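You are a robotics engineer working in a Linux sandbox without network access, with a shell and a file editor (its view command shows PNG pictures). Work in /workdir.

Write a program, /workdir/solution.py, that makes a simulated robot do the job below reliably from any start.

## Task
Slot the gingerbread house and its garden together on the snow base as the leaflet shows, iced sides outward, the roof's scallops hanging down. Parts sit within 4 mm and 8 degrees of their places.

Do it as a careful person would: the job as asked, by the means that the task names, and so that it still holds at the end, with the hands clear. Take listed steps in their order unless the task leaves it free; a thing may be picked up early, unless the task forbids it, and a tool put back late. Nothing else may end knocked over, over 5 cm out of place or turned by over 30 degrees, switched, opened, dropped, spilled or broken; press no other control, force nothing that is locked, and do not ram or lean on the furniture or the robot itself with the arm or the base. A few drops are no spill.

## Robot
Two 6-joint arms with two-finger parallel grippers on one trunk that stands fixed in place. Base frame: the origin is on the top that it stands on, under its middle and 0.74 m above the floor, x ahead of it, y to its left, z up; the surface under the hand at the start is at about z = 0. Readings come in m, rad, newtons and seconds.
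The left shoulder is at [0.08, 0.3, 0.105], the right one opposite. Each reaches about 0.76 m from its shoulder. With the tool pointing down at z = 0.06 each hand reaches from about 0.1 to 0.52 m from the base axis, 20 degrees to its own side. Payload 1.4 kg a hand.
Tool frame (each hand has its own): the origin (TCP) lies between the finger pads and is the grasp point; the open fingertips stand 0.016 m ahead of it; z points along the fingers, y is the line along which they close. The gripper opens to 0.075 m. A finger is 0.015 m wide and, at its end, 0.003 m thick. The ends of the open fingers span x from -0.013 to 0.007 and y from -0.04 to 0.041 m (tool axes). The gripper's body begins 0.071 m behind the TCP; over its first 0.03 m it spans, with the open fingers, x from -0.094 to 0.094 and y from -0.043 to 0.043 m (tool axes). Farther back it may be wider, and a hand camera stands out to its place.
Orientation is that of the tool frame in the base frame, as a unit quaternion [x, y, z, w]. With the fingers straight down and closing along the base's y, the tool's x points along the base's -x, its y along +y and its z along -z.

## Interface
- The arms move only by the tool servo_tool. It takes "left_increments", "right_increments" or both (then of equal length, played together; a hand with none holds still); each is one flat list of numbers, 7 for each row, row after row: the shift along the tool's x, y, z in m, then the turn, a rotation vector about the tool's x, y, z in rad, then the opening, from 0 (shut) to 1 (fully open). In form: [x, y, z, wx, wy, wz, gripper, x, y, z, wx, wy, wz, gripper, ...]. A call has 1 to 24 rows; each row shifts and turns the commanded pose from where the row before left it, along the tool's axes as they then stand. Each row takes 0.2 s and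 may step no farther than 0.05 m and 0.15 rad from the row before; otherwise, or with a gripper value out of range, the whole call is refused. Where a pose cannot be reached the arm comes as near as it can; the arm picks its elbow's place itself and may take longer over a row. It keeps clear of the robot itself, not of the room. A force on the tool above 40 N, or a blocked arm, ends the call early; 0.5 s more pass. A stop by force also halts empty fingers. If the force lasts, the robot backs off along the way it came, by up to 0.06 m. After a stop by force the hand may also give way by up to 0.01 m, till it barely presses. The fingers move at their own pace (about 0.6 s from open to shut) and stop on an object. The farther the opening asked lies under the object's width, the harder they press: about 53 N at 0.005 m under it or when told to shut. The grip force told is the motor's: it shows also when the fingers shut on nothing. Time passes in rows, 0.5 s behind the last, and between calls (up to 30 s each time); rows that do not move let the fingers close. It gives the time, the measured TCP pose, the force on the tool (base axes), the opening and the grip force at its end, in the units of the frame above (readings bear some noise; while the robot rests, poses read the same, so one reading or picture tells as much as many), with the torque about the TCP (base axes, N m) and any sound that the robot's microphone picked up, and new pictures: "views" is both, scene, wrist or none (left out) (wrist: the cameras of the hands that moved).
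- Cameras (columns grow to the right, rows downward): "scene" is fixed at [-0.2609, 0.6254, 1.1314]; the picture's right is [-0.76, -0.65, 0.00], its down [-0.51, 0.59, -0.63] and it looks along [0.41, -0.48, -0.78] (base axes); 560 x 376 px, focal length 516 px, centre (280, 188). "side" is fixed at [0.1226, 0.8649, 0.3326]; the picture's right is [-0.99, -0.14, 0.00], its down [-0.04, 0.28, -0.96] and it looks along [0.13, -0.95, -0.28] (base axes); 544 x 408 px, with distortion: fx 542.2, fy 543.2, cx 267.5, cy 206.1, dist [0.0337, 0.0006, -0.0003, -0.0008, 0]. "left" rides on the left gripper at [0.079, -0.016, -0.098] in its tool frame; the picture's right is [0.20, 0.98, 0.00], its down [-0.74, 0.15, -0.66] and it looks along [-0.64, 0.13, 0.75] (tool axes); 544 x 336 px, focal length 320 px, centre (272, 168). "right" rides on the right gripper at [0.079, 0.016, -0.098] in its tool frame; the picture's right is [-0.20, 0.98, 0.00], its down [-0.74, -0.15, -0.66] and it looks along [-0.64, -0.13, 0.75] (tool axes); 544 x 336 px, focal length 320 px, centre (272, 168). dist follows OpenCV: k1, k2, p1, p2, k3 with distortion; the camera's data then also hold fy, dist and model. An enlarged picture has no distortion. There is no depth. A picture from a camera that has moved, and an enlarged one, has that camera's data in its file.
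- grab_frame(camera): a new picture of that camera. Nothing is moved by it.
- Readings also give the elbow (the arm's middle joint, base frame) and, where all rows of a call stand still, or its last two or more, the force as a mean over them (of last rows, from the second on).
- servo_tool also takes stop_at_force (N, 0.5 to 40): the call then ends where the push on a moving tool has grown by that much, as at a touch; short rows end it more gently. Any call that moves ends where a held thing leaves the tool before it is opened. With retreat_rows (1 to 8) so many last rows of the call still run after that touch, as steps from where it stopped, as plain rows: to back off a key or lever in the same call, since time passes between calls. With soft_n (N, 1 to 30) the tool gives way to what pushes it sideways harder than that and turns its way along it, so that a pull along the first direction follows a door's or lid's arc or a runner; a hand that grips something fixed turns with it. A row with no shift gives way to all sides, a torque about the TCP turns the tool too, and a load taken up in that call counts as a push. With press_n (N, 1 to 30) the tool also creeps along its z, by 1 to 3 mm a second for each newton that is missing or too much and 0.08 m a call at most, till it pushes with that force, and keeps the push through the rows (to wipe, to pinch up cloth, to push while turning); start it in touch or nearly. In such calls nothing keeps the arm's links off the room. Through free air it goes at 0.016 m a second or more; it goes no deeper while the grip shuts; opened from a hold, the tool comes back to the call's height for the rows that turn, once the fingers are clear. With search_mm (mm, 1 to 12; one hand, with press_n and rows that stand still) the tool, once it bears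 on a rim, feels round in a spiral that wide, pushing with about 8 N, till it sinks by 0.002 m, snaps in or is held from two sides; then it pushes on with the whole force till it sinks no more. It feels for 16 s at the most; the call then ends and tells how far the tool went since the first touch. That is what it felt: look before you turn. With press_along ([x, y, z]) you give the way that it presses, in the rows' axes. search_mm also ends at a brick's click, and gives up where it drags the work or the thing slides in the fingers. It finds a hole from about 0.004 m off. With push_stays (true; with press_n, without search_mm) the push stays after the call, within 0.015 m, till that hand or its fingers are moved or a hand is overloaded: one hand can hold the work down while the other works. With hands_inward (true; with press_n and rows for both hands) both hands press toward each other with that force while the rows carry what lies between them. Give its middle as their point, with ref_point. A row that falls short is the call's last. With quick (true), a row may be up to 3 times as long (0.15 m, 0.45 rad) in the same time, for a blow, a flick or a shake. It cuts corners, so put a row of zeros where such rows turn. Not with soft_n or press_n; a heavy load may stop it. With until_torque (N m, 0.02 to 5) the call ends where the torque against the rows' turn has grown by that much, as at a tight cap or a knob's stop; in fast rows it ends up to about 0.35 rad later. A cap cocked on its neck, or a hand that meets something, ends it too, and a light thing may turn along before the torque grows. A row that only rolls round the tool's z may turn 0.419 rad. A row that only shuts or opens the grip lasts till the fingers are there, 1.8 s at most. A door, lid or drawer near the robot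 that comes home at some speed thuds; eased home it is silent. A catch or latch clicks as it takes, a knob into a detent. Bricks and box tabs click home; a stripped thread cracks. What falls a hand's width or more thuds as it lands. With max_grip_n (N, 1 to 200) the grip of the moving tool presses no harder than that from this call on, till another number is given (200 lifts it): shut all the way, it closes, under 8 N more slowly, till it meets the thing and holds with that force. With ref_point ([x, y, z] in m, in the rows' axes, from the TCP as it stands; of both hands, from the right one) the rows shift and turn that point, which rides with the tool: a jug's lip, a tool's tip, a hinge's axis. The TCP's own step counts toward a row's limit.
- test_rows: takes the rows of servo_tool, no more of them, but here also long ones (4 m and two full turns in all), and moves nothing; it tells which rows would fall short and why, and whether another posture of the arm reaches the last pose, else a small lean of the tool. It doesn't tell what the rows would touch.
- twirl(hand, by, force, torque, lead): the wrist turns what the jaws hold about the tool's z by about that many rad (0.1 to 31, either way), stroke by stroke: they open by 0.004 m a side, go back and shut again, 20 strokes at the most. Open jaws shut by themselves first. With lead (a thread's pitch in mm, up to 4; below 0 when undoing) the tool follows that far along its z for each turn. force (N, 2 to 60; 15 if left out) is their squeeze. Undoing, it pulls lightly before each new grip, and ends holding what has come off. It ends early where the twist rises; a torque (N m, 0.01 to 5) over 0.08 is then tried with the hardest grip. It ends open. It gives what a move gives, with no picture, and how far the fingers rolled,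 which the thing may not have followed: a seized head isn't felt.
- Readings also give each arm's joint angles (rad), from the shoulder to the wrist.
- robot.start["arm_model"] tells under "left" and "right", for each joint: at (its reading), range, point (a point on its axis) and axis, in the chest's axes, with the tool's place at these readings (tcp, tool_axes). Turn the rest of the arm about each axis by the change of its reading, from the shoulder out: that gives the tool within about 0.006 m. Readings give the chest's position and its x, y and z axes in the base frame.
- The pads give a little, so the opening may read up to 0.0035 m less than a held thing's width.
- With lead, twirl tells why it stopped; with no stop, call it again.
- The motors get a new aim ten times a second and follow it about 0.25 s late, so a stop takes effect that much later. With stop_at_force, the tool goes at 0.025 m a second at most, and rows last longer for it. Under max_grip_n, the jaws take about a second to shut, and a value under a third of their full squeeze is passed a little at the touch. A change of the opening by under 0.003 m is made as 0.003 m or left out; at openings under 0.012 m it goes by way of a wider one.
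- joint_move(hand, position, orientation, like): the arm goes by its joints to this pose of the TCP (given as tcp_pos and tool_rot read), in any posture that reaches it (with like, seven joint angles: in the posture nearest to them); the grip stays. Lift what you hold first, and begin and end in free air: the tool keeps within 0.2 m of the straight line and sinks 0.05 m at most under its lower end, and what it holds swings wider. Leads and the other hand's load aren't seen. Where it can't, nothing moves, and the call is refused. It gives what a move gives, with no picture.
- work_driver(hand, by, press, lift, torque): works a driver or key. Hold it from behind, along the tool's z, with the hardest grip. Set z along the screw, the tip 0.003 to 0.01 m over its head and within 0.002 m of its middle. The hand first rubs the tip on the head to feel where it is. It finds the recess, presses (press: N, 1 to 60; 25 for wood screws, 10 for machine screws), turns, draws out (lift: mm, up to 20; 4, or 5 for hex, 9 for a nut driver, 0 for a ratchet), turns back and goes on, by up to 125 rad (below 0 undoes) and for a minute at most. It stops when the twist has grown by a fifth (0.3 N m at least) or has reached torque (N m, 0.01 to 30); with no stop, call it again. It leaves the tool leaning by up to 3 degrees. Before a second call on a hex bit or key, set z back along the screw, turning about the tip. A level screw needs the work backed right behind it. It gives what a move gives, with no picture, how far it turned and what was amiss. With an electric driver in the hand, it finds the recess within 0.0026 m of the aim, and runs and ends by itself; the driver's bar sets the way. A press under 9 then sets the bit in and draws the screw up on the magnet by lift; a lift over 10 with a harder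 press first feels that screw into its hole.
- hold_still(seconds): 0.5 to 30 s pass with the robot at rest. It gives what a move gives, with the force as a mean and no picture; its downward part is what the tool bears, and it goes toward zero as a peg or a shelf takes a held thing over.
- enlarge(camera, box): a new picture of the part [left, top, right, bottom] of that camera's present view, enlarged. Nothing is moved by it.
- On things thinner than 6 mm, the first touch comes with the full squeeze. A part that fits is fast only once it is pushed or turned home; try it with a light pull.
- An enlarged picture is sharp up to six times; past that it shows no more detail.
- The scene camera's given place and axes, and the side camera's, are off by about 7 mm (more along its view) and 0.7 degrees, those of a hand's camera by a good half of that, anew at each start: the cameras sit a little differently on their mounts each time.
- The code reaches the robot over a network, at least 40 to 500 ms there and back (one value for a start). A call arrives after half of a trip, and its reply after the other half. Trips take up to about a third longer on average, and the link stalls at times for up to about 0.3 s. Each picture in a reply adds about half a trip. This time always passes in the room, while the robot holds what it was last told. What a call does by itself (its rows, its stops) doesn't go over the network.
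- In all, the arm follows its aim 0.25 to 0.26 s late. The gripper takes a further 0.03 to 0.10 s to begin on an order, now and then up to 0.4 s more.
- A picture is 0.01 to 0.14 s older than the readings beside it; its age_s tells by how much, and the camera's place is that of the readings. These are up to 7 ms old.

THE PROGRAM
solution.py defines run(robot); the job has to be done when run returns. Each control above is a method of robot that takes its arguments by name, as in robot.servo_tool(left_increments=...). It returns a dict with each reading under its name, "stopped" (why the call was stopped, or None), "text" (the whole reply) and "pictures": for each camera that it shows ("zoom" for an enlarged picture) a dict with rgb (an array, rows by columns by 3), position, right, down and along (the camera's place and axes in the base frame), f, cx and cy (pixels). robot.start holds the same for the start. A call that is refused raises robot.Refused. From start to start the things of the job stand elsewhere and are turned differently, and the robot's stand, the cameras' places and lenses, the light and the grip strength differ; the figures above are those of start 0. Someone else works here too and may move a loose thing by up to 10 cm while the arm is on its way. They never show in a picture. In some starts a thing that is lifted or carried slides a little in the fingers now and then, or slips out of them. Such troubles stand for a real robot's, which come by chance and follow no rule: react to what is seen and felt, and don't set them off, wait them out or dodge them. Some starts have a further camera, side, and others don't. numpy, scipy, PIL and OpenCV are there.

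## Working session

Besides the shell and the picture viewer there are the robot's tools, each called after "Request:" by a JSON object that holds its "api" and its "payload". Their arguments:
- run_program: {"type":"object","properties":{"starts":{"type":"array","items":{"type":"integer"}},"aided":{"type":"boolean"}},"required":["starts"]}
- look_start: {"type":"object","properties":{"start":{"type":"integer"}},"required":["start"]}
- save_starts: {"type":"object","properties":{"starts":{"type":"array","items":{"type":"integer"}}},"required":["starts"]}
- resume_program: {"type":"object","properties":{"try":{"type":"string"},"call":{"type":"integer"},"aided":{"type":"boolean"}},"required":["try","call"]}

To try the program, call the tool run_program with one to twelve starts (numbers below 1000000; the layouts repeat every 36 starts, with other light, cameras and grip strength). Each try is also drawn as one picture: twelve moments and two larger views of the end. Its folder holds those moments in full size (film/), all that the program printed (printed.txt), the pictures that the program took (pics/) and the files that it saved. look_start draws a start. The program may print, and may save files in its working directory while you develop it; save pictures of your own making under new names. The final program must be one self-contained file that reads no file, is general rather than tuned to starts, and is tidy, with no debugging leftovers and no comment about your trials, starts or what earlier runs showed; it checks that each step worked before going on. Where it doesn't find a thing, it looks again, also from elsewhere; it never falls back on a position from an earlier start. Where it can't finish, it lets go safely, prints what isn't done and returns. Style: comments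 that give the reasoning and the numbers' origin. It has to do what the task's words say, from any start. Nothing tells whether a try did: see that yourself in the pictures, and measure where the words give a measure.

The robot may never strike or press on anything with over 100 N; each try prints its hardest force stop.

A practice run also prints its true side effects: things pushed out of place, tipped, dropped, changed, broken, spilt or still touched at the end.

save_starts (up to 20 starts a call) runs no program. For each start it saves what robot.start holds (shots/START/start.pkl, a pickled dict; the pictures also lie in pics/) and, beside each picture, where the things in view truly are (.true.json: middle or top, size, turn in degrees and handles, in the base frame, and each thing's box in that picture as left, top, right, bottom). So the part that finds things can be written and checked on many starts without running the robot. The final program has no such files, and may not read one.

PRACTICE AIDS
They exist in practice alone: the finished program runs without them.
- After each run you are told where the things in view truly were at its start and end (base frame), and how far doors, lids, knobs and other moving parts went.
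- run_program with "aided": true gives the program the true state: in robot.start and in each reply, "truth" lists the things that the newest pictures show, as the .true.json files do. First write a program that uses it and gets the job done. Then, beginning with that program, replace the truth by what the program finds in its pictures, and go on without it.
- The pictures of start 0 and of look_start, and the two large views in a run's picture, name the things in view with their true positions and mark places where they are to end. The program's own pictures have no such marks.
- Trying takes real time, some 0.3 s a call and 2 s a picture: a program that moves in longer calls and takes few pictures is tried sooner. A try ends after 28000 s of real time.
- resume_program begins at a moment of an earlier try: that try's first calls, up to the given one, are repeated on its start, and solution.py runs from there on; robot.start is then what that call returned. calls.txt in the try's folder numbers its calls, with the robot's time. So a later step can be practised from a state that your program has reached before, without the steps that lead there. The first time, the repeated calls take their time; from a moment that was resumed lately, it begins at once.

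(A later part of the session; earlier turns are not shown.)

Request:
{"api": "run_program", "payload": {"starts": [0,2,16]}}

```text
start 0: the program ran to its end; ended at 5189 s after 3275 calls; force stops 0; side effects: none; picture: runs/050_start0/film.png
truly, at the start (base frame, m): gingerbread side wall middle [0.24, 0.25, 0.047], turned -90.0 degrees; gingerbread side wall middle [0.31, 0.25, 0.047], turned -90.0 degrees; gingerbread door gable middle [0.4, -0.2, 0.071], turned -90.0 degrees; gingerbread window gable middle [0.475, -0.2, 0.071], turned -90.0 degrees; gingerbread roof panel middle [0.39, 0.25, 0.045], turned -90.0 degrees; gingerbread roof panel middle [0.465, 0.25, 0.045], turned -90.0 degrees; gingerbread ridge strip middle [0.3, 0.392, 0.026], turned -90.0 degrees; gingerbread chimney middle [0.29, -0.421, 0.01], turned -2.0 degrees; gumdrop middle [0.371, -0.233, 0.02], turned -55.0 degrees; peppermint stick middle [0.385, -0.345, 0.042], turned -90.0 degrees; gingerbread fence middle [0.24, -0.155, 0.03], turned -90.0 degrees; gumdrop middle [0.486, -0.354, 0.02], turned -74.0 degrees; peppermint stick middle [0.455, -0.345, 0.042], turned -90.0 degrees; gingerbread fence middle [0.24, -0.245, 0.03], turned -90.0 degrees; gingerbread fir tree middle [0.32, -0.155, 0.05], turned -90.0 degrees; gingerbread man middle [0.32, -0.24, 0.047], turned -90.0 degrees
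truly, at the end (base frame, m): gingerbread side wall middle [0.393, -0.02, 0.052], turned 1.0 degrees; gingerbread side wall middle [0.392, 0.07, 0.052], turned -179.0 degrees; gingerbread door gable middle [0.34, 0.024, 0.086], turned -89.0 degrees; gingerbread window gable middle [0.444, 0.026, 0.086], turned 91.0 degrees; gingerbread roof panel middle [0.403, -0.016, 0.106], turned 1.0 degrees; gingerbread roof panel middle [0.353, 0.248, 0.02], turned -90.0 degrees; gingerbread ridge strip middle [0.297, 0.392, 0.026], turned -90.0 degrees; gingerbread chimney middle [0.29, -0.421, 0.01], turned -2.0 degrees; gumdrop middle [0.369, -0.233, 0.02], turned -54.0 degrees; peppermint stick middle [0.299, 0.05, 0.047], turned 165.0 degrees; gingerbread fence middle [0.236, -0.036, 0.035], turned -90.0 degrees; gumdrop middle [0.484, -0.354, 0.02], turned -74.0 degrees; peppermint stick middle [0.299, -0.002, 0.047], turned 60.0 degrees; gingerbread fence middle [0.235, 0.085, 0.035], turned -90.0 degrees; gingerbread fir tree middle [0.285, 0.096, 0.055], turned -90.0 degrees; gingerbread man middle [0.286, -0.048, 0.052], turned -90.0 degrees
ince it is not possible to uniquely determine all angles.
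  self.polish(self.resting(part), self.snapshots[-2:])
solution.py:1673: UserWarning: Gimbal lock detected. Setting third angle to zero since it is not possible to uniquely determine all angles.
  if self.find(part, np.array(likely)):
right roof: the roof is not where it should be
right roof: no grasp reaches both the part and its place
right roof: no grasp reaches both the part and its place
right roof: no grasp reaches both the part and its place
right roof: no grasp reaches both the part and its place
left fence: the part could not be put anywhere
left roof: no grasp reaches both the part and its place
left roof: no grasp reaches both the part and its place
left roof: no grasp reaches both the part and its place
left roof: no grasp reaches both the part and its place
left roof: no grasp reaches both the part and its place
left roof: no grasp reaches both the part and its place
left roof: no grasp reaches both the part and its place
left roof: no grasp reaches both the part and its place
right roof: no grasp reaches both the part and its place
right roof: no grasp reaches both the part and its place
right roof: no grasp reaches both the part and its place
right roof: no grasp reaches both the part and its place
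right roof: no grasp reaches both the part and its place
right roof: no grasp reaches both the part and its place
right roof: no grasp reaches both the part and its place
right roof: no grasp reaches both the part and its place
left roof: no grasp reaches both the part and its place
left roof: no grasp reaches both the part and its place
left roof: no grasp reaches both the part and its place
left roof: no grasp reaches both the part and its place
left roof: no grasp reaches both the part and its place
left roof: no grasp reaches both the part and its place
left roof: no grasp reaches both the part and its place
left roof: no grasp reaches both the part and its place
right roof: no grasp reaches both the part and its place
right roof: no grasp reaches both the part and its place
right roof: no grasp reaches both the part and its place
right roof: no grasp reaches both the part and its place
right roof: no grasp reaches both the part and its place
right roof: no grasp reaches both the part and its place
right roof: no grasp reaches both the part and its place
right roof: no grasp reaches both the part and its place
Not done: left roof, right roof, ridge, back gumdrop, front gumdrop, chimney

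start 2: the program ran to its end; ended at 1766 s after 998 calls; force stops 0; side effects: none; picture: runs/050_start2/film.png
truly, at the start (base frame, m): gingerbread side wall middle [0.19, 0.15, 0.047], turned -90.0 degrees; gingerbread side wall middle [0.26, 0.15, 0.047], turned -90.0 degrees; gingerbread door gable middle [0.35, -0.3, 0.071], turned -90.0 degrees; gingerbread window gable middle [0.429, -0.293, 0.071], turned -90.0 degrees; gingerbread roof panel middle [0.34, 0.15, 0.045], turned -90.0 degrees; gingerbread roof panel middle [0.415, 0.15, 0.045], turned -90.0 degrees; gingerbread ridge strip middle [0.25, 0.292, 0.026], turned -90.0 degrees; gingerbread chimney middle [0.285, -0.472, 0.027], turned -79.0 degrees; gumdrop middle [0.238, -0.348, 0.02], turned -142.0 degrees; peppermint stick middle [0.335, -0.445, 0.042], turned -90.0 degrees; gingerbread fence middle [0.19, -0.255, 0.03], turned -90.0 degrees; gumdrop middle [0.302, -0.287, 0.02], turned -14.0 degrees; peppermint stick middle [0.405, -0.445, 0.042], turned -90.0 degrees; gingerbread fence middle [0.19, -0.345, 0.03], turned -90.0 degrees; gingerbread fir tree middle [0.27, -0.255, 0.05], turned -90.0 degrees; gingerbread man middle [0.27, -0.34, 0.047], turned -90.0 degrees
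truly, at the end (base frame, m): gingerbread side wall middle [0.344, -0.029, 0.052], turned 180.0 degrees; gingerbread side wall middle [0.344, -0.119, 0.052], turned 0.0 degrees; gingerbread door gable middle [0.292, -0.074, 0.086], turned -90.0 degrees; gingerbread window gable middle [0.396, -0.074, 0.086], turned 90.0 degrees; gingerbread roof panel middle [0.344, -0.033, 0.106], turned 180.0 degrees; gingerbread roof panel middle [0.344, -0.115, 0.106], turned 0.0 degrees; gingerbread ridge strip middle [0.25, 0.292, 0.026], turned -90.0 degrees; gingerbread chimney middle [0.285, -0.472, 0.027], turned -79.0 degrees; gumdrop middle [0.238, -0.348, 0.02], turned -142.0 degrees; peppermint stick middle [0.335, -0.445, 0.042], turned -90.0 degrees; gingerbread fence middle [0.188, -0.135, 0.035], turned -90.0 degrees; gumdrop middle [0.302, -0.287, 0.02], turned -14.0 degrees; peppermint stick middle [0.405, -0.445, 0.042], turned -90.0 degrees; gingerbread fence middle [0.188, -0.015, 0.035], turned -90.0 degrees; gingerbread fir tree middle [0.237, -0.003, 0.055], turned -90.0 degrees; gingerbread man middle [0.238, -0.147, 0.052], turned -90.0 degrees
ts place
ridge: no grasp reaches both the part and its place
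ridge: no grasp reaches both the part and its place
ridge: no grasp reaches both the part and its place
left stick: no grasp reaches both the part and its place
left stick: no grasp reaches both the part and its place
left stick: no grasp reaches both the part and its place
left stick: no grasp reaches both the part and its place
left stick: no grasp reaches both the part and its place
left stick: no grasp reaches both the part and its place
left stick: no grasp reaches both the part and its place
left stick: no grasp reaches both the part and its place
right stick: no grasp reaches both the part and its place
right stick: no grasp reaches both the part and its place
right stick: no grasp reaches both the part and its place
right stick: no grasp reaches both the part and its place
right stick: no grasp reaches both the part and its place
right stick: no grasp reaches both the part and its place
right stick: no grasp reaches both the part and its place
right stick: no grasp reaches both the part and its place
ridge: no grasp reaches both the part and its place
ridge: no grasp reaches both the part and its place
ridge: no grasp reaches both the part and its place
ridge: no grasp reaches both the part and its place
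ridge: no grasp reaches both the part and its place
ridge: no grasp reaches both the part and its place
ridge: no grasp reaches both the part and its place
ridge: no grasp reaches both the part and its place
left stick: no grasp reaches both the part and its place
left stick: no grasp reaches both the part and its place
left stick: no grasp reaches both the part and its place
left stick: no grasp reaches both the part and its place
left stick: no grasp reaches both the part and its place
left stick: no grasp reaches both the part and its place
left stick: no grasp reaches both the part and its place
left stick: no grasp reaches both the part and its place
right stick: no grasp reaches both the part and its place
right stick: no grasp reaches both the part and its place
right stick: no grasp reaches both the part and its place
right stick: no grasp reaches both the part and its place
right stick: no grasp reaches both the part and its place
right stick: no grasp reaches both the part and its place
right stick: no grasp reaches both the part and its place
right stick: no grasp reaches both the part and its place
Not done: ridge, back gumdrop, front gumdrop, chimney, left stick, right stick

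start 16: the program ran to its end; ended at 3445 s after 2098 calls; force stops 0; side effects: none; picture: runs/050_start16/film.png
truly, at the start (base frame, m): gingerbread side wall middle [0.24, 0.3, 0.047], turned -90.0 degrees; gingerbread side wall middle [0.31, 0.3, 0.047], turned -90.0 degrees; gingerbread door gable middle [0.4, -0.15, 0.071], turned -90.0 degrees; gingerbread window gable middle [0.475, -0.15, 0.071], turned -90.0 degrees; gingerbread roof panel middle [0.39, 0.3, 0.045], turned -90.0 degrees; gingerbread roof panel middle [0.465, 0.3, 0.045], turned -90.0 degrees; gingerbread ridge strip middle [0.3, 0.442, 0.026], turned -90.0 degrees; gingerbread chimney middle [0.183, -0.124, 0.01], turned 86.0 degrees; gumdrop middle [0.49, -0.354, 0.011], turned 12.0 degrees; peppermint stick middle [0.385, -0.295, 0.042], turned -90.0 degrees; gingerbread fence middle [0.24, -0.105, 0.03], turned -90.0 degrees; gumdrop middle [0.363, -0.247, 0.02], turned -12.0 degrees; peppermint stick middle [0.455, -0.295, 0.042], turned -90.0 degrees; gingerbread fence middle [0.24, -0.195, 0.03], turned -90.0 degrees; gingerbread fir tree middle [0.32, -0.105, 0.05], turned -90.0 degrees; gingerbread man middle [0.32, -0.19, 0.047], turned -90.0 degrees
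truly, at the end (base frame, m): gingerbread side wall middle [0.395, 0.029, 0.052], turned 0.0 degrees; gingerbread side wall middle [0.395, 0.119, 0.052], turned -180.0 degrees; gingerbread door gable middle [0.343, 0.074, 0.086], turned -90.0 degrees; gingerbread window gable middle [0.447, 0.074, 0.086], turned 90.0 degrees; gingerbread roof panel middle [0.392, 0.114, 0.106], turned -180.0 degrees; gingerbread roof panel middle [0.395, 0.033, 0.106], turned 0.0 degrees; gingerbread ridge strip middle [0.396, 0.073, 0.14], turned -90.0 degrees; gingerbread chimney middle [0.183, -0.124, 0.01], turned 86.0 degrees; gumdrop middle [0.369, 0.073, 0.153], turned 94.0 degrees; peppermint stick middle [0.303, 0.1, 0.047], turned -15.0 degrees; gingerbread fence middle [0.24, -0.113, 0.035], turned -91.0 degrees; gumdrop middle [0.431, 0.073, 0.153], turned -67.0 degrees; peppermint stick middle [0.455, -0.295, 0.042], turned -90.0 degrees; gingerbread fence middle [0.202, 0.138, 0.01], turned -90.0 degrees; gingerbread fir tree middle [0.307, -0.041, 0.03], turned 159.0 degrees; gingerbread man middle [0.263, -0.016, 0.031], turned -176.0 degrees
truly, parts that move: top right linen drawer slides from 0 (shut) to 304 (open) mm: 0 at the start, 0 to 0 on the way, 0 at the end
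h the part and its place
chimney: no grasp reaches both the part and its place
chimney: no grasp reaches both the part and its place
chimney: no grasp reaches both the part and its place
chimney: no grasp reaches both the part and its place
right stick: no grasp reaches both the part and its place
right stick: no grasp reaches both the part and its place
right stick: no grasp reaches both the part and its place
right stick: no grasp reaches both the part and its place
right stick: no grasp reaches both the part and its place
right stick: no grasp reaches both the part and its place
right stick: no grasp reaches both the part and its place
right stick: no grasp reaches both the part and its place
tree: no grasp reaches both the part and its place
tree: no grasp reaches both the part and its place
tree: no grasp reaches both the part and its place
tree: no grasp reaches both the part and its place
tree: no grasp reaches both the part and its place
tree: no grasp reaches both the part and its place
tree: no grasp reaches both the part and its place
tree: no grasp reaches both the part and its place
man: no grasp reaches both the part and its place
man: no grasp reaches both the part and its place
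man: no grasp reaches both the part and its place
man: no grasp reaches both the part and its place
man: no grasp reaches both the part and its place
man: no grasp reaches both the part and its place
man: no grasp reaches both the part and its place
man: no grasp reaches both the part and its place
left fence: no grasp reaches both the part and its place
left fence: no grasp reaches both the part and its place
left fence: no grasp reaches both the part and its place
left fence: no grasp reaches both the part and its place
left fence: no grasp reaches both the part and its place
left fence: no grasp reaches both the part and its place
left fence: no grasp reaches both the part and its place
left fence: no grasp reaches both the part and its place
right fence: no grasp reaches both the part and its place
right fence: no grasp reaches both the part and its place
right fence: no grasp reaches both the part and its place
right fence: no grasp reaches both the part and its place
right fence: no grasp reaches both the part and its place
right fence: no grasp reaches both the part and its place
right fence: no grasp reaches both the part and its place
right fence: no grasp reaches both the part and its place
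Not done: chimney, right stick, tree, man, left fence, right fence
```

```bash
cd /workdir; grep -v "^      \|\] fit\|CHECKP\|> look\|> dip\|> pinch\|> approach\|> bring\|> take\|! next_leg" runs/050_start0/log.txt | cut -c1-190 | head -120
```

```text
[41 62] ===== left wall
[41 66]   > spot (0) gumdrop [ 371.7 -232.9    9. ] [ 0.   0.  78.4] 0.68
[48 85]   > spot (0) gumdrop [ 370.7 -232.4    9. ] [  0.    0.  179.1] 0.71
[48 85] polish 15 gumdrop 0.66 x1 [ 370.4 -233.4    8.6] [ -0.1   0.  173.2]
[48 85]   > find (7) gumdrop [ 370.4 -233.4    8.6] [ -0.1   0.  173.2] True
[48 92]   > spot (0) gumdrop [ 487.3 -352.4    9. ] [  0.    0.  111.9] 0.62
[56 121]   > spot (0) gumdrop [ 486.1 -353.2    9. ] [  0.   0. 117.] 0.71
[56 121] polish 18 gumdrop 0.68 x1 [ 485.6 -354.     8.1] [ -0.    0.  111.4]
[56 121]   > find (8) gumdrop [ 485.6 -354.     8.1] [ -0.    0.  111.4] True
[56 129]   > spot (0) chimney [ 442.  -520.2    9.9] [ 7.9 90.   0. ] 0.79
[63 154]   > spot (0) chimney [ 508.5 -527.5    9.9] [-9.6 90.   0. ] 0.77
[70 179]   > spot (0) chimney [ 443.1 -539.4    9.9] [10.7 90.   0. ] 0.71
[76 199]   > spot (0) chimney [391.4 568.    0. ] [  0.    0.  112.6] 0.70
[84 226]   > spot (0) chimney [ 460.9 -518.8    0. ] [  0.   0. -24.] 0.63
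[84 226] polish 27 chimney 0.00 x2 [ 460.9 -518.8    0. ] [  0.   0. -24.]
[84 226]   > find (28) chimney [ 460.9 -518.8    0. ] [  0.   0. -24.] True
[84 228]   > next_leg (0) left wall EMPTY left [310. 250.  12.] [0. 0. 0.] -> left wall [395.  70.  17.] [  0.   0. -90.] grasp [-0.  -1.8 66.8] [-180.   15.  -90.] w7
[136 325]   > insert (33) l tips [-0.5  0.1  0.6 -0.5 -0.2  0.5] rot [ 0.   0.  -0.1] F5.7 f[ 4.9 -3.2  1.3] True
[136 325]   > deliver (40) l tips [-0.5  0.1  0.6 -0.5 -0.2  0.5] rot [ 0.   0.  -0.1] F5.7 f[ 4.9 -3.2  1.3] left wall
[141 332]   > inspect (3) left tcp [382.4  69.9 110.5] [179.4  14.2 179.6] open 20.9 F0.1 
[141 332]   > fill (100) left wall [394.6  70.5  16.9] [  0.   -0.1 -90.2] 
[141 332] ===== right wall
[141 333]   > next_leg (0) right wall EMPTY left [240. 250.  12.] [0. 0. 0.] -> right wall [395. -20.  17.] [ 0.  0. 90.] grasp [ 0.   1.8 60.8] [180.  15.  90.] w7
[181 401]   > insert (22) l tips [-0.2 -0.3  0.9 -0.2  0.   0.8] rot [-0.  -0.1 -0.1] F6.2 f[ 4.6 -3.6  2.9] True
[181 401]   > deliver (29) l tips [-0.2 -0.3  0.9 -0.2  0.   0.8] rot [-0.  -0.1 -0.1] F6.2 f[ 4.6 -3.6  2.9] right wall
[186 408]   > inspect (3) left tcp [382.4 -19.5 110.5] [ 179.9   14.3 -179.7] open 20.9 F0.0 
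[186 408]   > fill (45) right wall [394.9 -19.8  17.2] [-0.1  0.3 89.8] 
[186 408] ===== window gable
[186 412]   > next_leg (0) window gable EMPTY right [ 475. -200.   12.] [0. 0. 0.] -> rest [ 475. -200.   12.] [  0.   0. 180.] grasp [-0. -0. 73.] [-180.    0.  -90.] w7
[231 488]   > insert (23) r tips [-0.7 -0.1  3.2 -0.9 -0.1  3.9] rot [-0.4  1.4 -0.1] F6.8 f[-2.5  0.2 -0.7] True
[231 488]   > deliver (31) r tips [-0.7 -0.1  3.2 -0.9 -0.1  3.9] rot [-0.4  1.4 -0.1] F6.8 f[-2.5  0.2 -0.7] rest
[233 496]   > next_leg (0) window gable EMPTY right [ 475. -200.   12.] [  0.   0. 180.] -> window gable [447.  25.  27.] [  0.   0. 180.] grasp [ 0.   4.9 94.9] [180.  45.  90.] w7
[293 590]   > insert (42) r tips [-1.5 -0.3  0.7 -1.6 -0.3  1.1] rot [-0.2  0.5 -0.1] F6.0 f[4.8 2.3 2. ] True
[293 590]   > deliver (47) r tips [-1.5 -0.3  0.7 -1.6 -0.3  1.1] rot [-0.2  0.5 -0.1] F6.0 f[4.8 2.3 2. ] window gable
[298 596]   > inspect (3) right tcp [446.3  -9.3 144. ] [178.9  42.5 -91.2] open 20.9 F0.0 
[298 596]   > fill (112) window gable [445.3  24.3  27.6] [  0.1  -0.3 180. ] 
[298 596] ===== door gable
[298 597]   > next_leg (0) door gable EMPTY right [ 400. -200.   12.] [0. 0. 0.] -> door gable [343.  25.  27.] [0. 0. 0.] grasp [ -0.   -3.5 102.1] [-180.   30.  -90.] w7
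[395 777]   > insert (75) r tips [-0.3  0.5  1.6 -0.5  0.5  1.8] rot [0.1 0.  0.1] F6.7 f[3.2 2.7 3.2] True
[395 777]   > deliver (82) r tips [-0.3  0.5  1.6 -0.5  0.5  1.8] rot [0.1 0.  0.1] F6.7 f[3.2 2.7 3.2] door gable
[400 785]   > inspect (3) right tcp [342.5   2.4 158.4] [179.6  28.6 -91.1] open 20.9 F0.0 
[400 785]   > fill (102) door gable [341.9  24.8  27.3] [ 0.1  0.1 -0.5] 
[400 785] ===== left roof
[400 804]   > next_leg (0) left roof EMPTY left [390. 250.  12.] [0. 0. 0.] -> rest [310. 250.  12.] [0. 0. 0.] grasp [-0. -0. 55.] [-180.    0.  -90.] w7
[442 886]   > insert (19) l tips [-1.6 -0.2  2.1 -1.9 -0.2  1.5] rot [-0.3  3.   0.2] F4.9 f[-1.1  0.   0.7] True
[442 886]   > deliver (25) l tips [-1.6 -0.2  2.1 -1.9 -0.2  1.5] rot [-0.3  3.   0.2] F4.9 f[-1.1  0.   0.7] rest
[444 895]   > next_leg (0) left roof EMPTY right [310. 250.  12.] [0. 0. 0.] -> left roof [395.   89.6  82.2] [  0.  45. -90.] grasp [-0.   1.1 58.9] [180.  45. -90.] w7
[450 906]   > likeness (0) roof [309.7 250.2  12. ] [ 0.  -0.2 -0.1] 0.00
[450 906]   ! approach Lost ['roof']
[456 918]   > spot (0) roof [310. 250.  12.] [0. 0. 0.] 0.15
[459 922]   > spot (0) roof [310. 250.  12.] [0. 0. 0.] 0.26
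[462 928]   > spot (0) roof [403.2 566.8   3.9] [-85.4 -90.    0. ] 0.54
[466 935]   > spot (0) roof [389.5 589.3   0. ] [  0.    0.  -97.4] 0.78
[473 947]   > spot (0) roof [337.9 592.7   3.9] [-128.9  -90.     0. ] 0.81
[478 959]   > spot (0) roof [336.3 593.5   3.9] [-126.3  -90.     0. ] 0.86
[478 959] polish 101 roof 0.03 x2 [336.3 593.5   3.9] [-126.3  -90.     0. ]
[478 959]   > find (28) roof [336.3 593.5   3.9] [-126.3  -90.     0. ] True
[478 979]   > next_leg (0) left roof EMPTY left [465. 250.  12.] [0. 0. 0.] -> rest [310. 250.  12.] [0. 0. 0.] grasp [-0. -0. 61.] [-180.    0.  -90.] w7
[804 1838]   > insert (309) l tips [ 2.8  0.4 22.8  3.   0.4 23.1] rot [ 0.1 -0.7 -0.1] F4.6 f[-0.3  0.  -3. ] False
[839 1913]   > insert (26) l tips [-1.4  0.1  2.2 -1.1  0.1  2.7] rot [ 0.3  2.2 -0.1] F5.5 f[-2.5  0.1 -1.3] True
[839 1913]   > deliver (351) l tips [-1.4  0.1  2.2 -1.1  0.1  2.7] rot [ 0.3  2.2 -0.1] F5.5 f[-2.5  0.1 -1.3] origin
[841 1944]   > next_leg (0) left roof EMPTY left [465. 250.  12.] [0. 0. 0.] -> rest [310. 250.  12.] [0. 0. 0.] grasp [-0. -0. 49.] [-180.    0.  -90.] w7
[1158 2737]   > insert (297) l tips [ 3.3  0.3 22.4  3.3  0.3 22.6] rot [ 0.1 -0.3 -0. ] F5.4 f[ 0.4 -0.7 -3.1] False
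[1263 2907]   > insert (97) l tips [-1.7  0.5 -0.2 -1.5  0.5  0.1] rot [ 0.2  2.6 -0.1] F6.5 f[-2.6  0.7  0.2] True
[1263 2907]   > deliver (408) l tips [-1.7  0.5 -0.2 -1.5  0.5  0.1] rot [ 0.2  2.6 -0.1] F6.5 f[-2.6  0.7  0.2] origin
[1265 2928]   > next_leg (0) left roof EMPTY left [465. 250.  12.] [0. 0. 0.] -> rest [310. 250.  12.] [0. 0. 0.] grasp [-0. -0. 43.] [-180.    0.  -90.] w7
[1419 3302] SEATJUMP 200 [-0.1  0.1 -2.8 -0.1  3.  -2.5] share 0.41
[1489 3474] SEATJUMP 206 [ 0.1  0.  -2.6 -0.3  1.8 -1.8] share 0.41
[1578 3718]   > insert (289) l tips [ 3.   1.5 21.7  2.7  1.5 22.3] rot [ 0.3 -0.4  0.1] F6.1 f[ 0.3  0.2 -2.6] False
[1616 3806]   > insert (29) l tips [-1.7 -0.9 -0.4 -1.6 -0.9 -0.3] rot [ 0.1  3.2 -0. ] F6.2 f[-4.3 -0.1  0.6] True
[1616 3806]   > deliver (333) l tips [-1.7 -0.9 -0.4 -1.6 -0.9 -0.3] rot [ 0.1  3.2 -0. ] F6.2 f[-4.3 -0.1  0.6] origin
[1618 3828]   > next_leg (0) left roof EMPTY left [465. 250.  12.] [0. 0. 0.] -> rest [310. 250.  12.] [0. 0. 0.] grasp [-0. -0. 61.] [-180.    0.  -90.] w7
[1947 4656]   > insert (305) l tips [ 3.1 -0.1 22.7  3.1 -0.1 22.7] rot [ 0.  -0.1 -0. ] F6.1 f[ 0.6  0.4 -3.9] False
[1980 4724]   > insert (25) l tips [-2.2 -1.3 -0.3 -2.  -1.3 -0.3] rot [ 0.   3.3 -0.1] F6.3 f[-4.2 -0.5  0.5] True
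[1980 4724]   > deliver (344) l tips [-2.2 -1.3 -0.3 -2.  -1.3 -0.3] rot [ 0.   3.3 -0.1] F6.3 f[-4.2 -0.5  0.5] origin
[1982 4745]   > next_leg (0) left roof EMPTY left [465. 250.  12.] [0. 0. 0.] -> rest [310. 250.  12.] [0. 0. 0.] grasp [-0. -0. 55.] [180.   0.  90.] w7
[2297 5630]   > insert (289) l tips [ 2.7  0.8 22.7  2.7  0.8 23.1] rot [ 0.2  0.1 -0. ] F6.1 f[ 0.4  0.7 -3.8] False
[2337 5713]   > insert (31) l tips [-2.1 -0.1 -0.4 -1.9 -0.1 -0. ] rot [ 0.2  2.5 -0.1] F6.6 f[-2.4  0.6  1.5] True
[2337 5713]   > deliver (336) l tips [-2.1 -0.1 -0.4 -1.9 -0.1 -0. ] rot [ 0.2  2.5 -0.1] F6.6 f[-2.4  0.6  1.5] origin
[2339 5735]   > next_leg (0) left roof EMPTY left [465. 250.  12.] [0. 0. 0.] -> rest [310. 250.  12.] [0. 0. 0.] grasp [-0. -0. 55.] [-180.    0.  -90.] w7
[2403 5898]   > insert (35) l tips [ 4.6 -0.4  4.4  4.6 -0.4  4.6] rot [0.1 3.5 0. ] F5.5 f[-1.   0.4  5.4] True
[2403 5898]   > deliver (41) l tips [ 4.6 -0.4  4.4  4.6 -0.4  4.6] rot [0.1 3.5 0. ] F5.5 f[-1.   0.4  5.4] rest
[2405 5905]   > fill (2005) left roof EMPTY 
[2405 5905] ===== right roof
[2405 5906]   > next_leg (0) right roof EMPTY left [310. 250.  12.] [0. 0. 0.] -> right roof [395.  -39.6  82.2] [-0. 45. 90.] grasp [ 0.   1.8 54.8] [180.  15.  90.] w7
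[2438 5963] SEATJUMP 305 [  1.2  -0.1   2.6   1.7 -13.7   0.7] share 0.81
[2465 6034]   > insert (35) l tips [-2.5 -0.5  0.2 -2.5  0.3  0.4] rot [ 0.7  0.1 -0.4] F5.9 f[-4.7  2.7  2.8] True
[2465 6034]   > deliver (41) l tips [-2.5 -0.5  0.2 -2.5  0.3  0.4] rot [ 0.7  0.1 -0.4] F5.9 f[-4.7  2.7  2.8] right roof
[2478 6053] polish 311 roof 0.96 x1 [388.6 -38.5  82.8] [-0.2 44.7 89.6]
[2478 6053]   > confirm (8) right roof EMPTY 
[2478 6053]   > inspect (11) left tcp [297.1 302.5 191.7] [176.7  29.1 176.8] open 74.7 F0.1 
[2478 6053]   > next_leg (0) right roof EMPTY left [388.6 -38.5  82.8] [-0.2 44.7 89.6] -> right roof [395.  -39.6  82.2] [-0. 45. 90.] grasp [ 0.   1.8 54.8] [180.  15.  90.] w7
[2509 6089] SEATJUMP 316 [-2.4  0.1 -1.4  0.2 -7.   1.1] share 0.84
[2536 6154]   > insert (35) l tips [-1.9  1.6 -0.7 -1.9  0.9 -0.3] rot [0.9 0.3 0.4] F6.0 f[-3.4  1.9  3. ] True
[2536 6154]   > deliver (40) l tips [-1.9  1.6 -0.7 -1.9  0.9 -0.3] rot [0.9 0.3 0.4] F6.0 f[-3.4  1.9  3. ] right roof
[2549 6175] polish 322 roof 0.94 x1 [388.1 -38.1  82.6] [-0.  44.7 89.9]
[2549 6175]   > confirm (8) right roof EMPTY 
[2549 6175]   > inspect (11) left tcp [298.8 302.9 191.2] [176.7  29.  177. ] open 74.9 F0.0 
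[2549 6176]   > next_leg (0) right roof EMPTY left [388.1 -38.1  82.6] [-0.  44.7 89.9] -> right roof [395.  -39.6  82.2] [-0. 45. 90.] grasp [ 0.   1.8 54.8] [180.  15.  90.] w7
[2609 6291]   > insert (35) l tips [-2.7  1.  -0.7 -2.7  1.2 -0.4] rot [ 1.4  0.2 -0.1] F6.0 f[-2.9  3.   1.8] True
[2609 6291]   > deliver (40) l tips [-2.7  1.  -0.7 -2.7  1.2 -0.4] rot [ 1.4  0.2 -0.1] F6.0 f[-2.9  3.   1.8] right roof
[2622 6314] polish 333 roof 0.89 x1 [385.2 -37.6  82.4] [-0.  44.4 90.2]
[2622 6314]   > confirm (8) right roof EMPTY 
[2622 6314]   > inspect (11) left tcp [298.1 300.8 190.6] [176.8  28.9 176.6] open 75.1 F0.0 
[2622 6315]   > next_leg (0) right roof EMPTY left [385.2 -37.6  82.4] [-0.  44.4 90.2] -> right roof [395.  -39.6  82.2] [-0. 45. 90.] grasp [ 0.   1.8 48.8] [180.  15.  90.] w7
[2641 6344]   ! look Lost ['roof']
[2641 6344]   ! deliver Lost ['roof']
[2648 6357]   > spot (0) roof [372.   37.5  30.9] [ 96.4 -90.    0. ] 0.46
[2654 6364]   > spot (0) roof [417.7  16.1  30.9] [117.2 -90.    0. ] 0.58
[2660 6375]   > spot (0) roof [410.5  34.8  30.9] [ 51.3 -90.    0. ] 0.58
[2660 6375] polish 342 roof 0.08 x2 [410.5  34.8  30.9] [ 51.3 -90.    0. ]
[2660 6375]   > find (17) roof [410.5  34.8  30.9] [ 51.3 -90.    0. ] True
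[2660 6434]   > fill (255) right roof EMPTY 
[2660 6434] ===== left stick
[2660 6436]   > next_leg (0) left stick EMPTY right [ 385. -345.   12.] [0. 0. 0.] -> left stick [302.  51.  17.] [0. 0. 0.] grasp [-0.8 -1.3 47.8] [180. -15.  60.] w10
[2683 6510] REPLY stopped in row 17 (right hand): the held thing left the tool; the commanded pose is now the measured one []
[2683 6510]   ! bring Stopped ['stopped in row 17 (right hand): the held thing left the tool; the commanded pose is now the measured one']
[2713 6558]   > insert (23) r tips [-1.3  0.7  1.  -1.3  0.7  1. ] rot [ 0.2  2.5 -0.6] F7.6 f[-0.9  1.5  0.1] True
[2713 6558]   > deliver (32) r tips [-1.3  0.7  1.  -1.3  0.7  1. ] rot [ 0.2  2.5 -0.6] F7.6 f[-0.9  1.5  0.1] origin
[2715 6565]   > next_leg (0) left stick EMPTY right [ 385. -345.   12.] [0. 0. 0.] -> left stick [302.  51.  17.] [0. 0. 0.] grasp [-0.8 -1.3 47.8] [180. -15.  60.] w10
```

View /workdir/runs/050_start16/film.png

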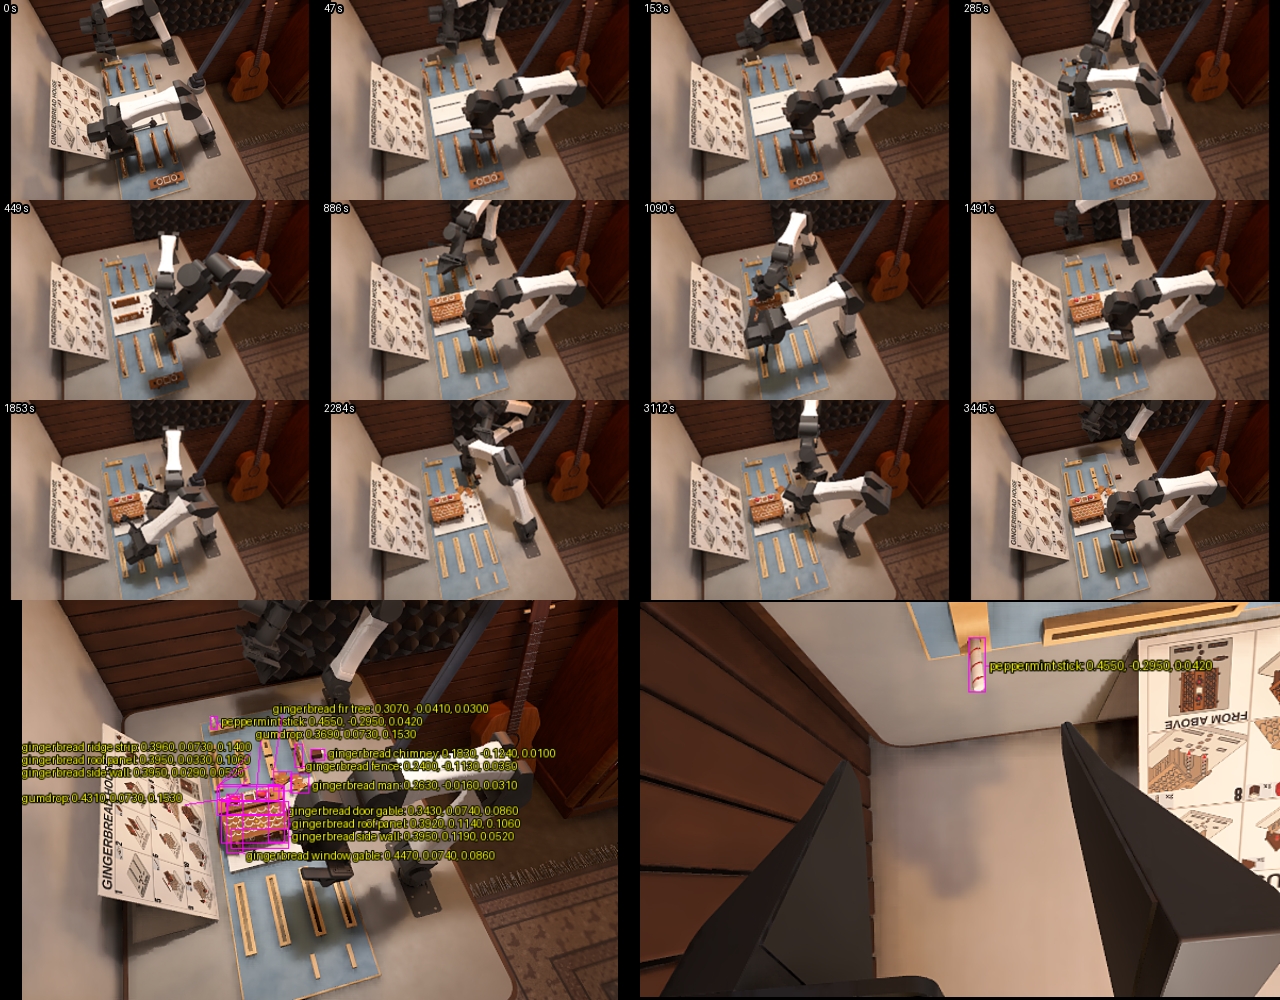

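```bash
cd /workdir; cat > dev/lg.sh <<'EOF'
#!/bin/bash
# usage: lg.sh rundir from to [extra grep -v pattern] -> condensed log between calls
awk -F'[][ ]' -v a=${2:-0} -v b=${3:-99999} '/^\[[0-9]/{n=$2} n>=a&&n<=b' /workdir/runs/$1*/log.txt | grep -v "^      \|\] fit\|CHECKP\|! next_leg\|> fill\|> deliver${4:+\|$4}" | sed -E 's/ +/ /g; s/\[ /[/g; s/ \]/]/g; s/ EMPTY//; s/^\[([0-9]+) [0-9]+\]/\1/' | cut -c1-150
EOF
dev/lg.sh 050_start16 0 1500 "> look\|> dip\|> pinch\|> approach\|> bring\|> take\|> inspect\|> spot"
```

```text
42 ===== left wall
49 polish 15 gumdrop 0.66 x1 [363.2 -297.1 8.1] [-0. -0. 78.6]
49 > find (7) gumdrop [363.2 -297.1 8.1] [-0. -0. 78.6] True
57 polish 18 gumdrop 0.71 x1 [490. -403.6 -0.4] [-0. 0.1 136.9]
57 > find (8) gumdrop [490. -403.6 -0.4] [-0. 0.1 136.9] True
94 polish 29 chimney 0.17 x2 [449.3 -519.9 0.] [0. 0. -109.2]
94 > find (37) chimney [449.3 -519.9 0.] [0. 0. -109.2] True
94 > next_leg (0) left wall left [310. 250. 12.] [0. 0. 0.] -> left wall [395. 70. 17.] [0. 0. -90.] grasp [-0. -1.8 60.8] [-180. 15. -90.] w7
127 > insert (16) l tips [-0.8 0.7 5.2 -0.9 0.2 1.8] rot [0.8 1.4 -0.2] F7.7 f[-0.5 0.3 0.] True
132 ===== right wall
132 > next_leg (0) right wall left [240. 250. 12.] [0. 0. 0.] -> right wall [395. -20. 17.] [0. 0. 90.] grasp [0. 1.8 66.8] [180. 15. 90.] w7
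175 > insert (24) l tips [-0.4 -0.6 1. -0.4 -0. 1.] rot [0.3 -0. -0.2] F6.7 f[4.2 -4.3 2.9] True
180 ===== window gable
180 > next_leg (0) window gable right [475. -200. 12.] [0. 0. 0.] -> rest [240. 250. 12.] [0. 0. 0.] grasp [-0. -22.9 76.9] [180. 45. -90.] w7
229 > insert (28) r tips [0.3 -0.4 1.3 0.2 -0.4 1.5] rot [0.1 0.2 0.1] F8.2 f[3.5 6.3 3.8] True
231 > next_leg (0) window gable left [240. 250. 12.] [0. 0. 0.] -> window gable [447. 25. 27.] [0. 0. 180.] grasp [-0. -3.5 72.1] [180. -30. 90.] w7
292 > insert (37) l tips [-0.5 0.4 0.8 -0.5 0.4 0.4] rot [0.2 0.1 0.] F5.0 f[4.3 -1. 1.7] True
297 ===== door gable
297 > next_leg (0) door gable left [400. -200. 12.] [0. 0. 0.] -> door gable [343. 25. 27.] [0. 0. 0.] grasp [0. 4.9 94.9] [180. 45. 90.] w7
351 > insert (34) l tips [0.4 -0.3 3.7 0.6 -0.3 4.] rot [0.2 0.2 -0.1] F6.6 f[-0.4 -1.7 1.4] True
356 ===== left roof
356 > next_leg (0) left roof left [390. 250. 12.] [0. 0. 0.] -> left roof [395. 89.6 82.2] [0. 45. -90.] grasp [-0. 19.1 58.9] [180. 45. -90.] w7
407 > insert (31) l tips [-0.8 -1.1 0.4 -0.8 0.2 1.2] rot [-0.3 -0.5 0.7] F6.8 f[-0.7 2.7 1.9] True
412 ===== right roof
412 > next_leg (0) right roof left [465. 250. 12.] [0. 0. 0.] -> right roof [395. -39.6 82.2] [-0. 45. 90.] grasp [0. 1.8 60.8] [180. 15. 90.] w7
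461 > insert (29) l tips [-0.3 -0.5 0.6 -0.3 -0.3 0.] rot [0.1 -0.3 -0.1] F7.1 f[-1.6 0.9 2.1] True
466 ===== ridge
466 > next_leg (0) ridge left [300. 392. 19.] [0. 0. 0.] -> ridge [395. 25. 133.3] [0. 0. 0.] grasp [-6.5 0. 15.3] [-180. 30. -180.] w36
514 > insert (28) l tips [0.2 0.1 1. 0.2 0.8 1.7] rot [-0.3 -0.4 0.4] F4.0 f[3.6 -2.9 2.] True
519 ===== back gumdrop
519 > next_leg (0) back gumdrop right [363.2 -297.1 8.1] [-0. -0. 78.6] -> back gumdrop [426. 25. 141.3] [0. 0. 0.] grasp [-4.6 8. 21.2] [180. 45. 120
545 SEATJUMP 107 [-3.5 -0. 0.8 0.1 6.9 0.1] share 0.57
721 > insert (173) r tips [-0.2 0.1 16.9 -0.2 0.1 16.9] rot [-0.4 0.2 0.1] F2.9 f[2.1 1.4 -1.1] False
731 ! deliver Stopped ['the part could not be put anywhere']
733 > next_leg (0) back gumdrop left [425.6 22.4 148.4] [-0.9 -0. -0.1] -> back gumdrop [426. 25. 141.3] [0. 0. 0.] grasp [-6.3 -1.7 23.3] [-180. 30. 
740 > likeness (0) gumdrop [423.1 24.1 148.4] [-0.9 -0. 0.5] 0.22
763 ! take Lost ['gumdrop']
780 polish 147 gumdrop 0.66 x1 [426. 24.5 140.3] [-0.1 -0.1 -0.9]
780 > find (15) gumdrop [426. 24.5 140.3] [-0.1 -0.1 -0.9] True
780 > next_leg (0) back gumdrop left [426. 24.5 140.3] [-0.1 -0.1 -0.9] -> back gumdrop [426. 25. 141.3] [0. 0. 0.] grasp [-6.5 0. 23.3] [180. 30. 180
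797 SEATJUMP 150 [-7.8 0.5 7.3 -0.9 -40.9 -0.2] share 0.52
819 > insert (17) l tips [0.4 -0.5 1.1 0.4 -0.5 1.1] rot [1.2 1.1 -0.7] F3.3 f[-2.6 1.1 1.6] True
832 polish 158 gumdrop 0.28 x2 [426.2 25.2 142.1] [0. 0. 0.4]
832 > likeness (0) gumdrop [426.2 25.2 142.1] [0. 0. 0.4] 0.38
832 > confirm (8) back gumdrop [426.2 25.2 142.1] [0. 0. 0.4] 
832 ===== front gumdrop
832 > next_leg (0) front gumdrop right [490. -403.6 -0.4] [-0. 0.1 136.9] -> front gumdrop [364. 25. 141.3] [0. 0. 0.] grasp [5.6 -3.3 23.3] [180. 30.
854 SEATJUMP 161 [-8.7 -1.1 8.5 0.8 38.2 0.9] share 0.71
886 > insert (26) r tips [0.7 0.4 1.9 0.7 0.4 1.9] rot [-1.4 0.4 0.1] F2.0 f[-0.4 -1.6 0.5] True
901 polish 169 gumdrop 0.30 x2 [365.9 25. 141.5] [0. 0. 0.2]
901 > likeness (0) gumdrop [365.9 25. 141.5] [0. 0. 0.2] 0.33
901 > confirm (10) front gumdrop [365.9 25. 141.5] [0. 0. 0.2] 
901 ===== chimney
901 > next_leg (0) chimney right [449.3 -519.9 0.] [0. 0. -109.2] -> chimney [395. 25. 141.3] [0. 0. 0.] grasp [-8.5 0. 28.5] [180. 45. 180.] w20
905 > likeness (0) chimney [449.3 -519.9 0.] [0. 0. -109.2] 0.06
905 ! approach Lost ['chimney']
952 polish 186 chimney 0.03 x2 [399.1 -524.4 0.] [0. 0. -35.4]
952 > find (47) chimney [399.1 -524.4 0.] [0. 0. -35.4] True
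952 ===== left stick
952 > next_leg (0) left stick right [455. -345. 12.] [0. 0. 0.] -> left stick [302. 51. 17.] [0. 0. 0.] grasp [-0.8 2.9 47.2] [180. -30. -75.] w10
974 ! take Lost ['stick']
1063 polish 214 stick 0.12 x2 [365.5 290.8 14.] [87.4 -90. 0.]
1063 > find (87) stick [365.5 290.8 14.] [87.4 -90. 0.] True
1063 > next_leg (0) left stick right [385. -345. 12.] [0. 0. 0.] -> left stick [302. 51. 17.] [0. 0. 0.] grasp [0. 3. 47.2] [-180. -30. -90.] w10
1133 > insert (40) r tips [-0.1 -0.4 0.7 -0.1 -0.4 0.7] rot [-0.2 0.1 -0.] F9.6 f[1.4 6. -0.4] True
1148 polish 229 stick 0.67 x1 [302.1 51.2 17.7] [0.1 0.1 -0.]
1148 > confirm (10) left stick [302.1 51.2 17.7] [0.1 0.1 -0.] 
1148 ===== right stick
1148 ===== tree
1148 > next_leg (0) tree left [320. -155. 12.] [0. 0. 0.] -> tree [288. 97. 17.] [0. 0. 0.] grasp [0. 1.8 54.8] [180. 15. 90.] w7
1153 > likeness (0) tree [320.1 -154.5 12.] [-0. 0.1 -0.] 0.10
1153 ! approach Lost ['tree']
1194 polish 242 tree 0.00 x2 [441.2 580.8 3.9] [-22.7 -90. 0.]
1194 > find (41) tree [441.2 580.8 3.9] [-22.7 -90. 0.] True
1194 ===== man
1194 > next_leg (0) man right [320. -240. 12.] [0. 0. 0.] -> man [288. -47. 17.] [0. 0. 0.] grasp [-0. -1.8 66.8] [-180. 15. -90.] w7
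1198 > likeness (0) man [320.1 -241. 12.] [0. -0.5 -0.1] 0.20
1236 > insert (23) r tips [-0.7 -1.5 4.5 -0.7 -1.5 3.7] rot [-1.6 1.1 -0.2] F5.5 f[-1.1 -1.1 0.9] True
1250 polish 253 man 0.09 x2 [288. -47. 17.] [0. 0. 0.]
1250 > likeness (0) man [288. -47. 17.] [0. 0. 0.] -0.26
1250 ! confirm Lost ['man']
1250 ! inspect Lost ['man']
1265 polish 259 man 0.13 x2 [297.1 -97.9 30.5] [-143.4 90. 0.]
1265 > find (15) man [297.1 -97.9 30.5] [-143.4 90. 0.] True
1265 ===== left fence
1265 > next_leg (0) left fence left [240. -155. 12.] [0. 0. 0.] -> left fence [238. 85. 17.] [0. 0. 0.] grasp [0. 1.8 30.8] [180. 15. 90.] w7
1272 > likeness (0) fence [240.1 -155.3 12.] [-0. -0.2 -0.2] 0.17
1283 SEATJUMP 262 [3.6 -1.1 -5.9 8.2 34.7 -1.1] share 0.75
1286 SEATJUMP 264 [6.4 -1.9 -6.9 13. 64. -11.6] share 0.63
```

```bash
cd /workdir; for r in 050_start16 050_start0 050_start2; do grep "> pinch\|=====" runs/$r/log.txt | sed -E 's/.*===== (.*)/\n\1:/; s/.*open ([0-9.]+) F([0-9.]+).*/\1\/\2/' | tr '\n' ' ' | cut -c1-1100; echo; done; dev/lg.sh 050_start16 525 600
```

```text
 left wall: 6.9/7.4  right wall: 6.9/6.9  window gable: 6.9/7.5 6.9/4.8  door gable: 6.9/6.3  left roof: 6.9/7.0  right roof: 6.9/6.9  ridge: 36.0/0.7 35.7/4.1  back gumdrop: 16.9/1.7 16.9/1.1 16.7/4.0 16.7/0.0 16.7/0.0 15.7/0.1 15.7/0.1 14.7/0.1 14.7/0.0 16.7/0.3 16.7/0.1 16.2/3.4  front gumdrop: 17.4/0.6 16.7/1.9  chimney:  left stick: 9.7/1.8 9.5/2.0 9.5/2.6 9.5/2.5 9.5/2.9 9.8/2.6 9.8/2.0 9.8/1.5 9.8/1.5 9.2/9.6  right stick:  tree:  man: 7.0/0.9 6.9/5.0  left fence: 7.0/0.5 6.9/5.3 6.9/7.4 6.9/6.7 6.9/6.0  right fence:  chimney:  right stick:  tree:  man:  left fence:  right fence:  chimney:  right stick:  tree:  man:  left fence:  right fence: 

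 left wall: 7.0/1.7 6.8/5.2  right wall: 6.8/5.6  window gable: 6.8/6.9 6.8/6.4  door gable: 6.8/6.4  left roof: 7.0/1.9 6.8/5.2 7.0/2.3 6.8/4.9 6.8/6.4 6.8/6.2 6.8/6.3 6.8/6.1 7.2/0.6 7.0/3.0 6.8/5.0  right roof: 6.8/5.8 6.8/6.3 6.8/2.6 6.8/5.3 7.0/4.3  left stick: 10.1/0.4 10.1/0.9 10.1/0.0 10.1/0.5 9.4/7.7 9.4/3.9  right stick: 9.5/3.8  tree: 7.4/0.0 7.0/2.4 6.8/5.2  man: 6.8/5.5  left fence: 6.8/6.7 6.8/5.9 7.2/0.1 6.8/2.4 7.0/5.7 6.8/5.4  right fence: 6.8/3.3 6.8/5.5  left roof:  right roof:  left roof:  right roof: 

 left wall: 6.9/5.0  right wall: 6.9/4.5  window gable: 6.9/4.0  door gable: 6.9/6.3  left roof: 6.9/5.7  right roof: 6.9/3.1 6.9/5.4  ridge: 36.0/1.0 35.8/3.9 36.0/1.0 35.8/4.5 36.0/0.7 35.8/4.6 36.0/0.8 35.8/4.4 36.0/0.9 35.8/4.8 36.0/1.3 35.8/4.3 36.0/1.1 35.8/4.2 36.0/1.8 35.8/5.1  left stick: 9.5/3.3 9.5/2.0 9.5/2.6 9.5/2.7 9.5/3.3 9.5/2.3 9.5/2.9 9.5/3.1 9.5/2.6 9.5/2.3  right stick:  tree: 7.1/0.1 6.9/3.7  man: 6.9/5.6  left fence: 6.9/5.8  right fence: 6.9/6.2  ridge:  left stick:  right stick:  ridge:  left stick:  right stick: 

526 > approach (7) right tcp [338. -305.6 45.9] [179.3 45.2 -161.8] open 32.5 F0.0 
535 > pinch (1) right tcp [350.3 -302.9 24.9] [-179. 43.9 -155.8] open 16.9 F1.7 1.70
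537 > pinch (1) right tcp [350.3 -303. 24.9] [-179. 43.9 -155.9] open 16.9 F1.1 1.10
539 > pinch (1) right tcp [350.2 -303. 24.9] [-179. 43.9 -155.9] open 16.7 F4.0 4.00
540 > take (14) right tcp [348.3 -303.3 47.8] [-179.1 44.3 -156.4] open 16.7 F4.3 
541 > look (1) right tcp [348.2 -303.3 47.6] [-179.1 44.2 -156.4] open 16.7 F4.3 
545 SEATJUMP 107 [-3.5 -0. 0.8 0.1 6.9 0.1] share 0.57
545 > look (1) r tips [2.6 0.8 23. 2.6 0.8 23.] rot [0.5 0.7 0.1] F4.0 f[-3.8 -7.1 -4.1] 
548 > bring (7) r tips [2.2 1.5 23.5 2.2 1.5 23.5] rot [0.5 0.5 -0.] F3.4 f[-4. -5.6 -4.7] 
556 > look (3) r tips [-0.5 -0.6 9.8 -0.5 -0.6 9.8] rot [-0.2 0.8 0.2] F4.4 f[-0.7 0.4 -0.5] 
566 > look (3) r tips [-0.5 0.1 10.7 -0.5 0.1 10.7] rot [0.1 1.3 0.3] F3.6 f[1.5 2.9 2.2] 
568 > dip (1) r tips [-0. -0.4 4.7 -0. -0.4 4.7] rot [-0.7 1.6 0.2] F4.0 f[-3.1 -3.5 1.1] 
571 > look (3) r tips [0.3 -0.5 4.7 0.3 -0.5 4.7] rot [-0.7 2. 0.2] F4.0 f[-3.1 -3.5 1.1] 
579 > look (3) r tips [-0.2 -0.4 10. -0.2 -0.4 10.] rot [-0.1 0.6 -0.3] F3.7 f[1.4 1.9 0.9] 
582 > look (3) r tips [-0.1 -0.4 9.8 -0.1 -0.4 9.8] rot [-0. 0.8 -0.3] F3.7 f[1.4 1.9 0.9] 
583 > dip (1) r tips [0.4 -0.1 4.6 0.4 -0.1 4.6] rot [-0.6 1.2 -0.4] F3.2 f[-1.9 -2.2 1.6] 
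586 > look (3) r tips [0.9 -0.4 4.5 0.9 -0.4 4.5] rot [-0.6 1.3 -0.4] F3.2 f[-1.9 -2.2 1.6] 
590 > look (3) r tips [1.3 -0.1 5.8 1.3 -0.1 5.8] rot [-0.1 -0.3 -0.5] F2.5 f[3.8 4.7 4.3] 
598 > look (3) r tips [-0. -0.6 7.9 -0. -0.6 7.9] rot [-0.2 1.2 0.2] F2.7 f[2. 2.8 2.4] 
```

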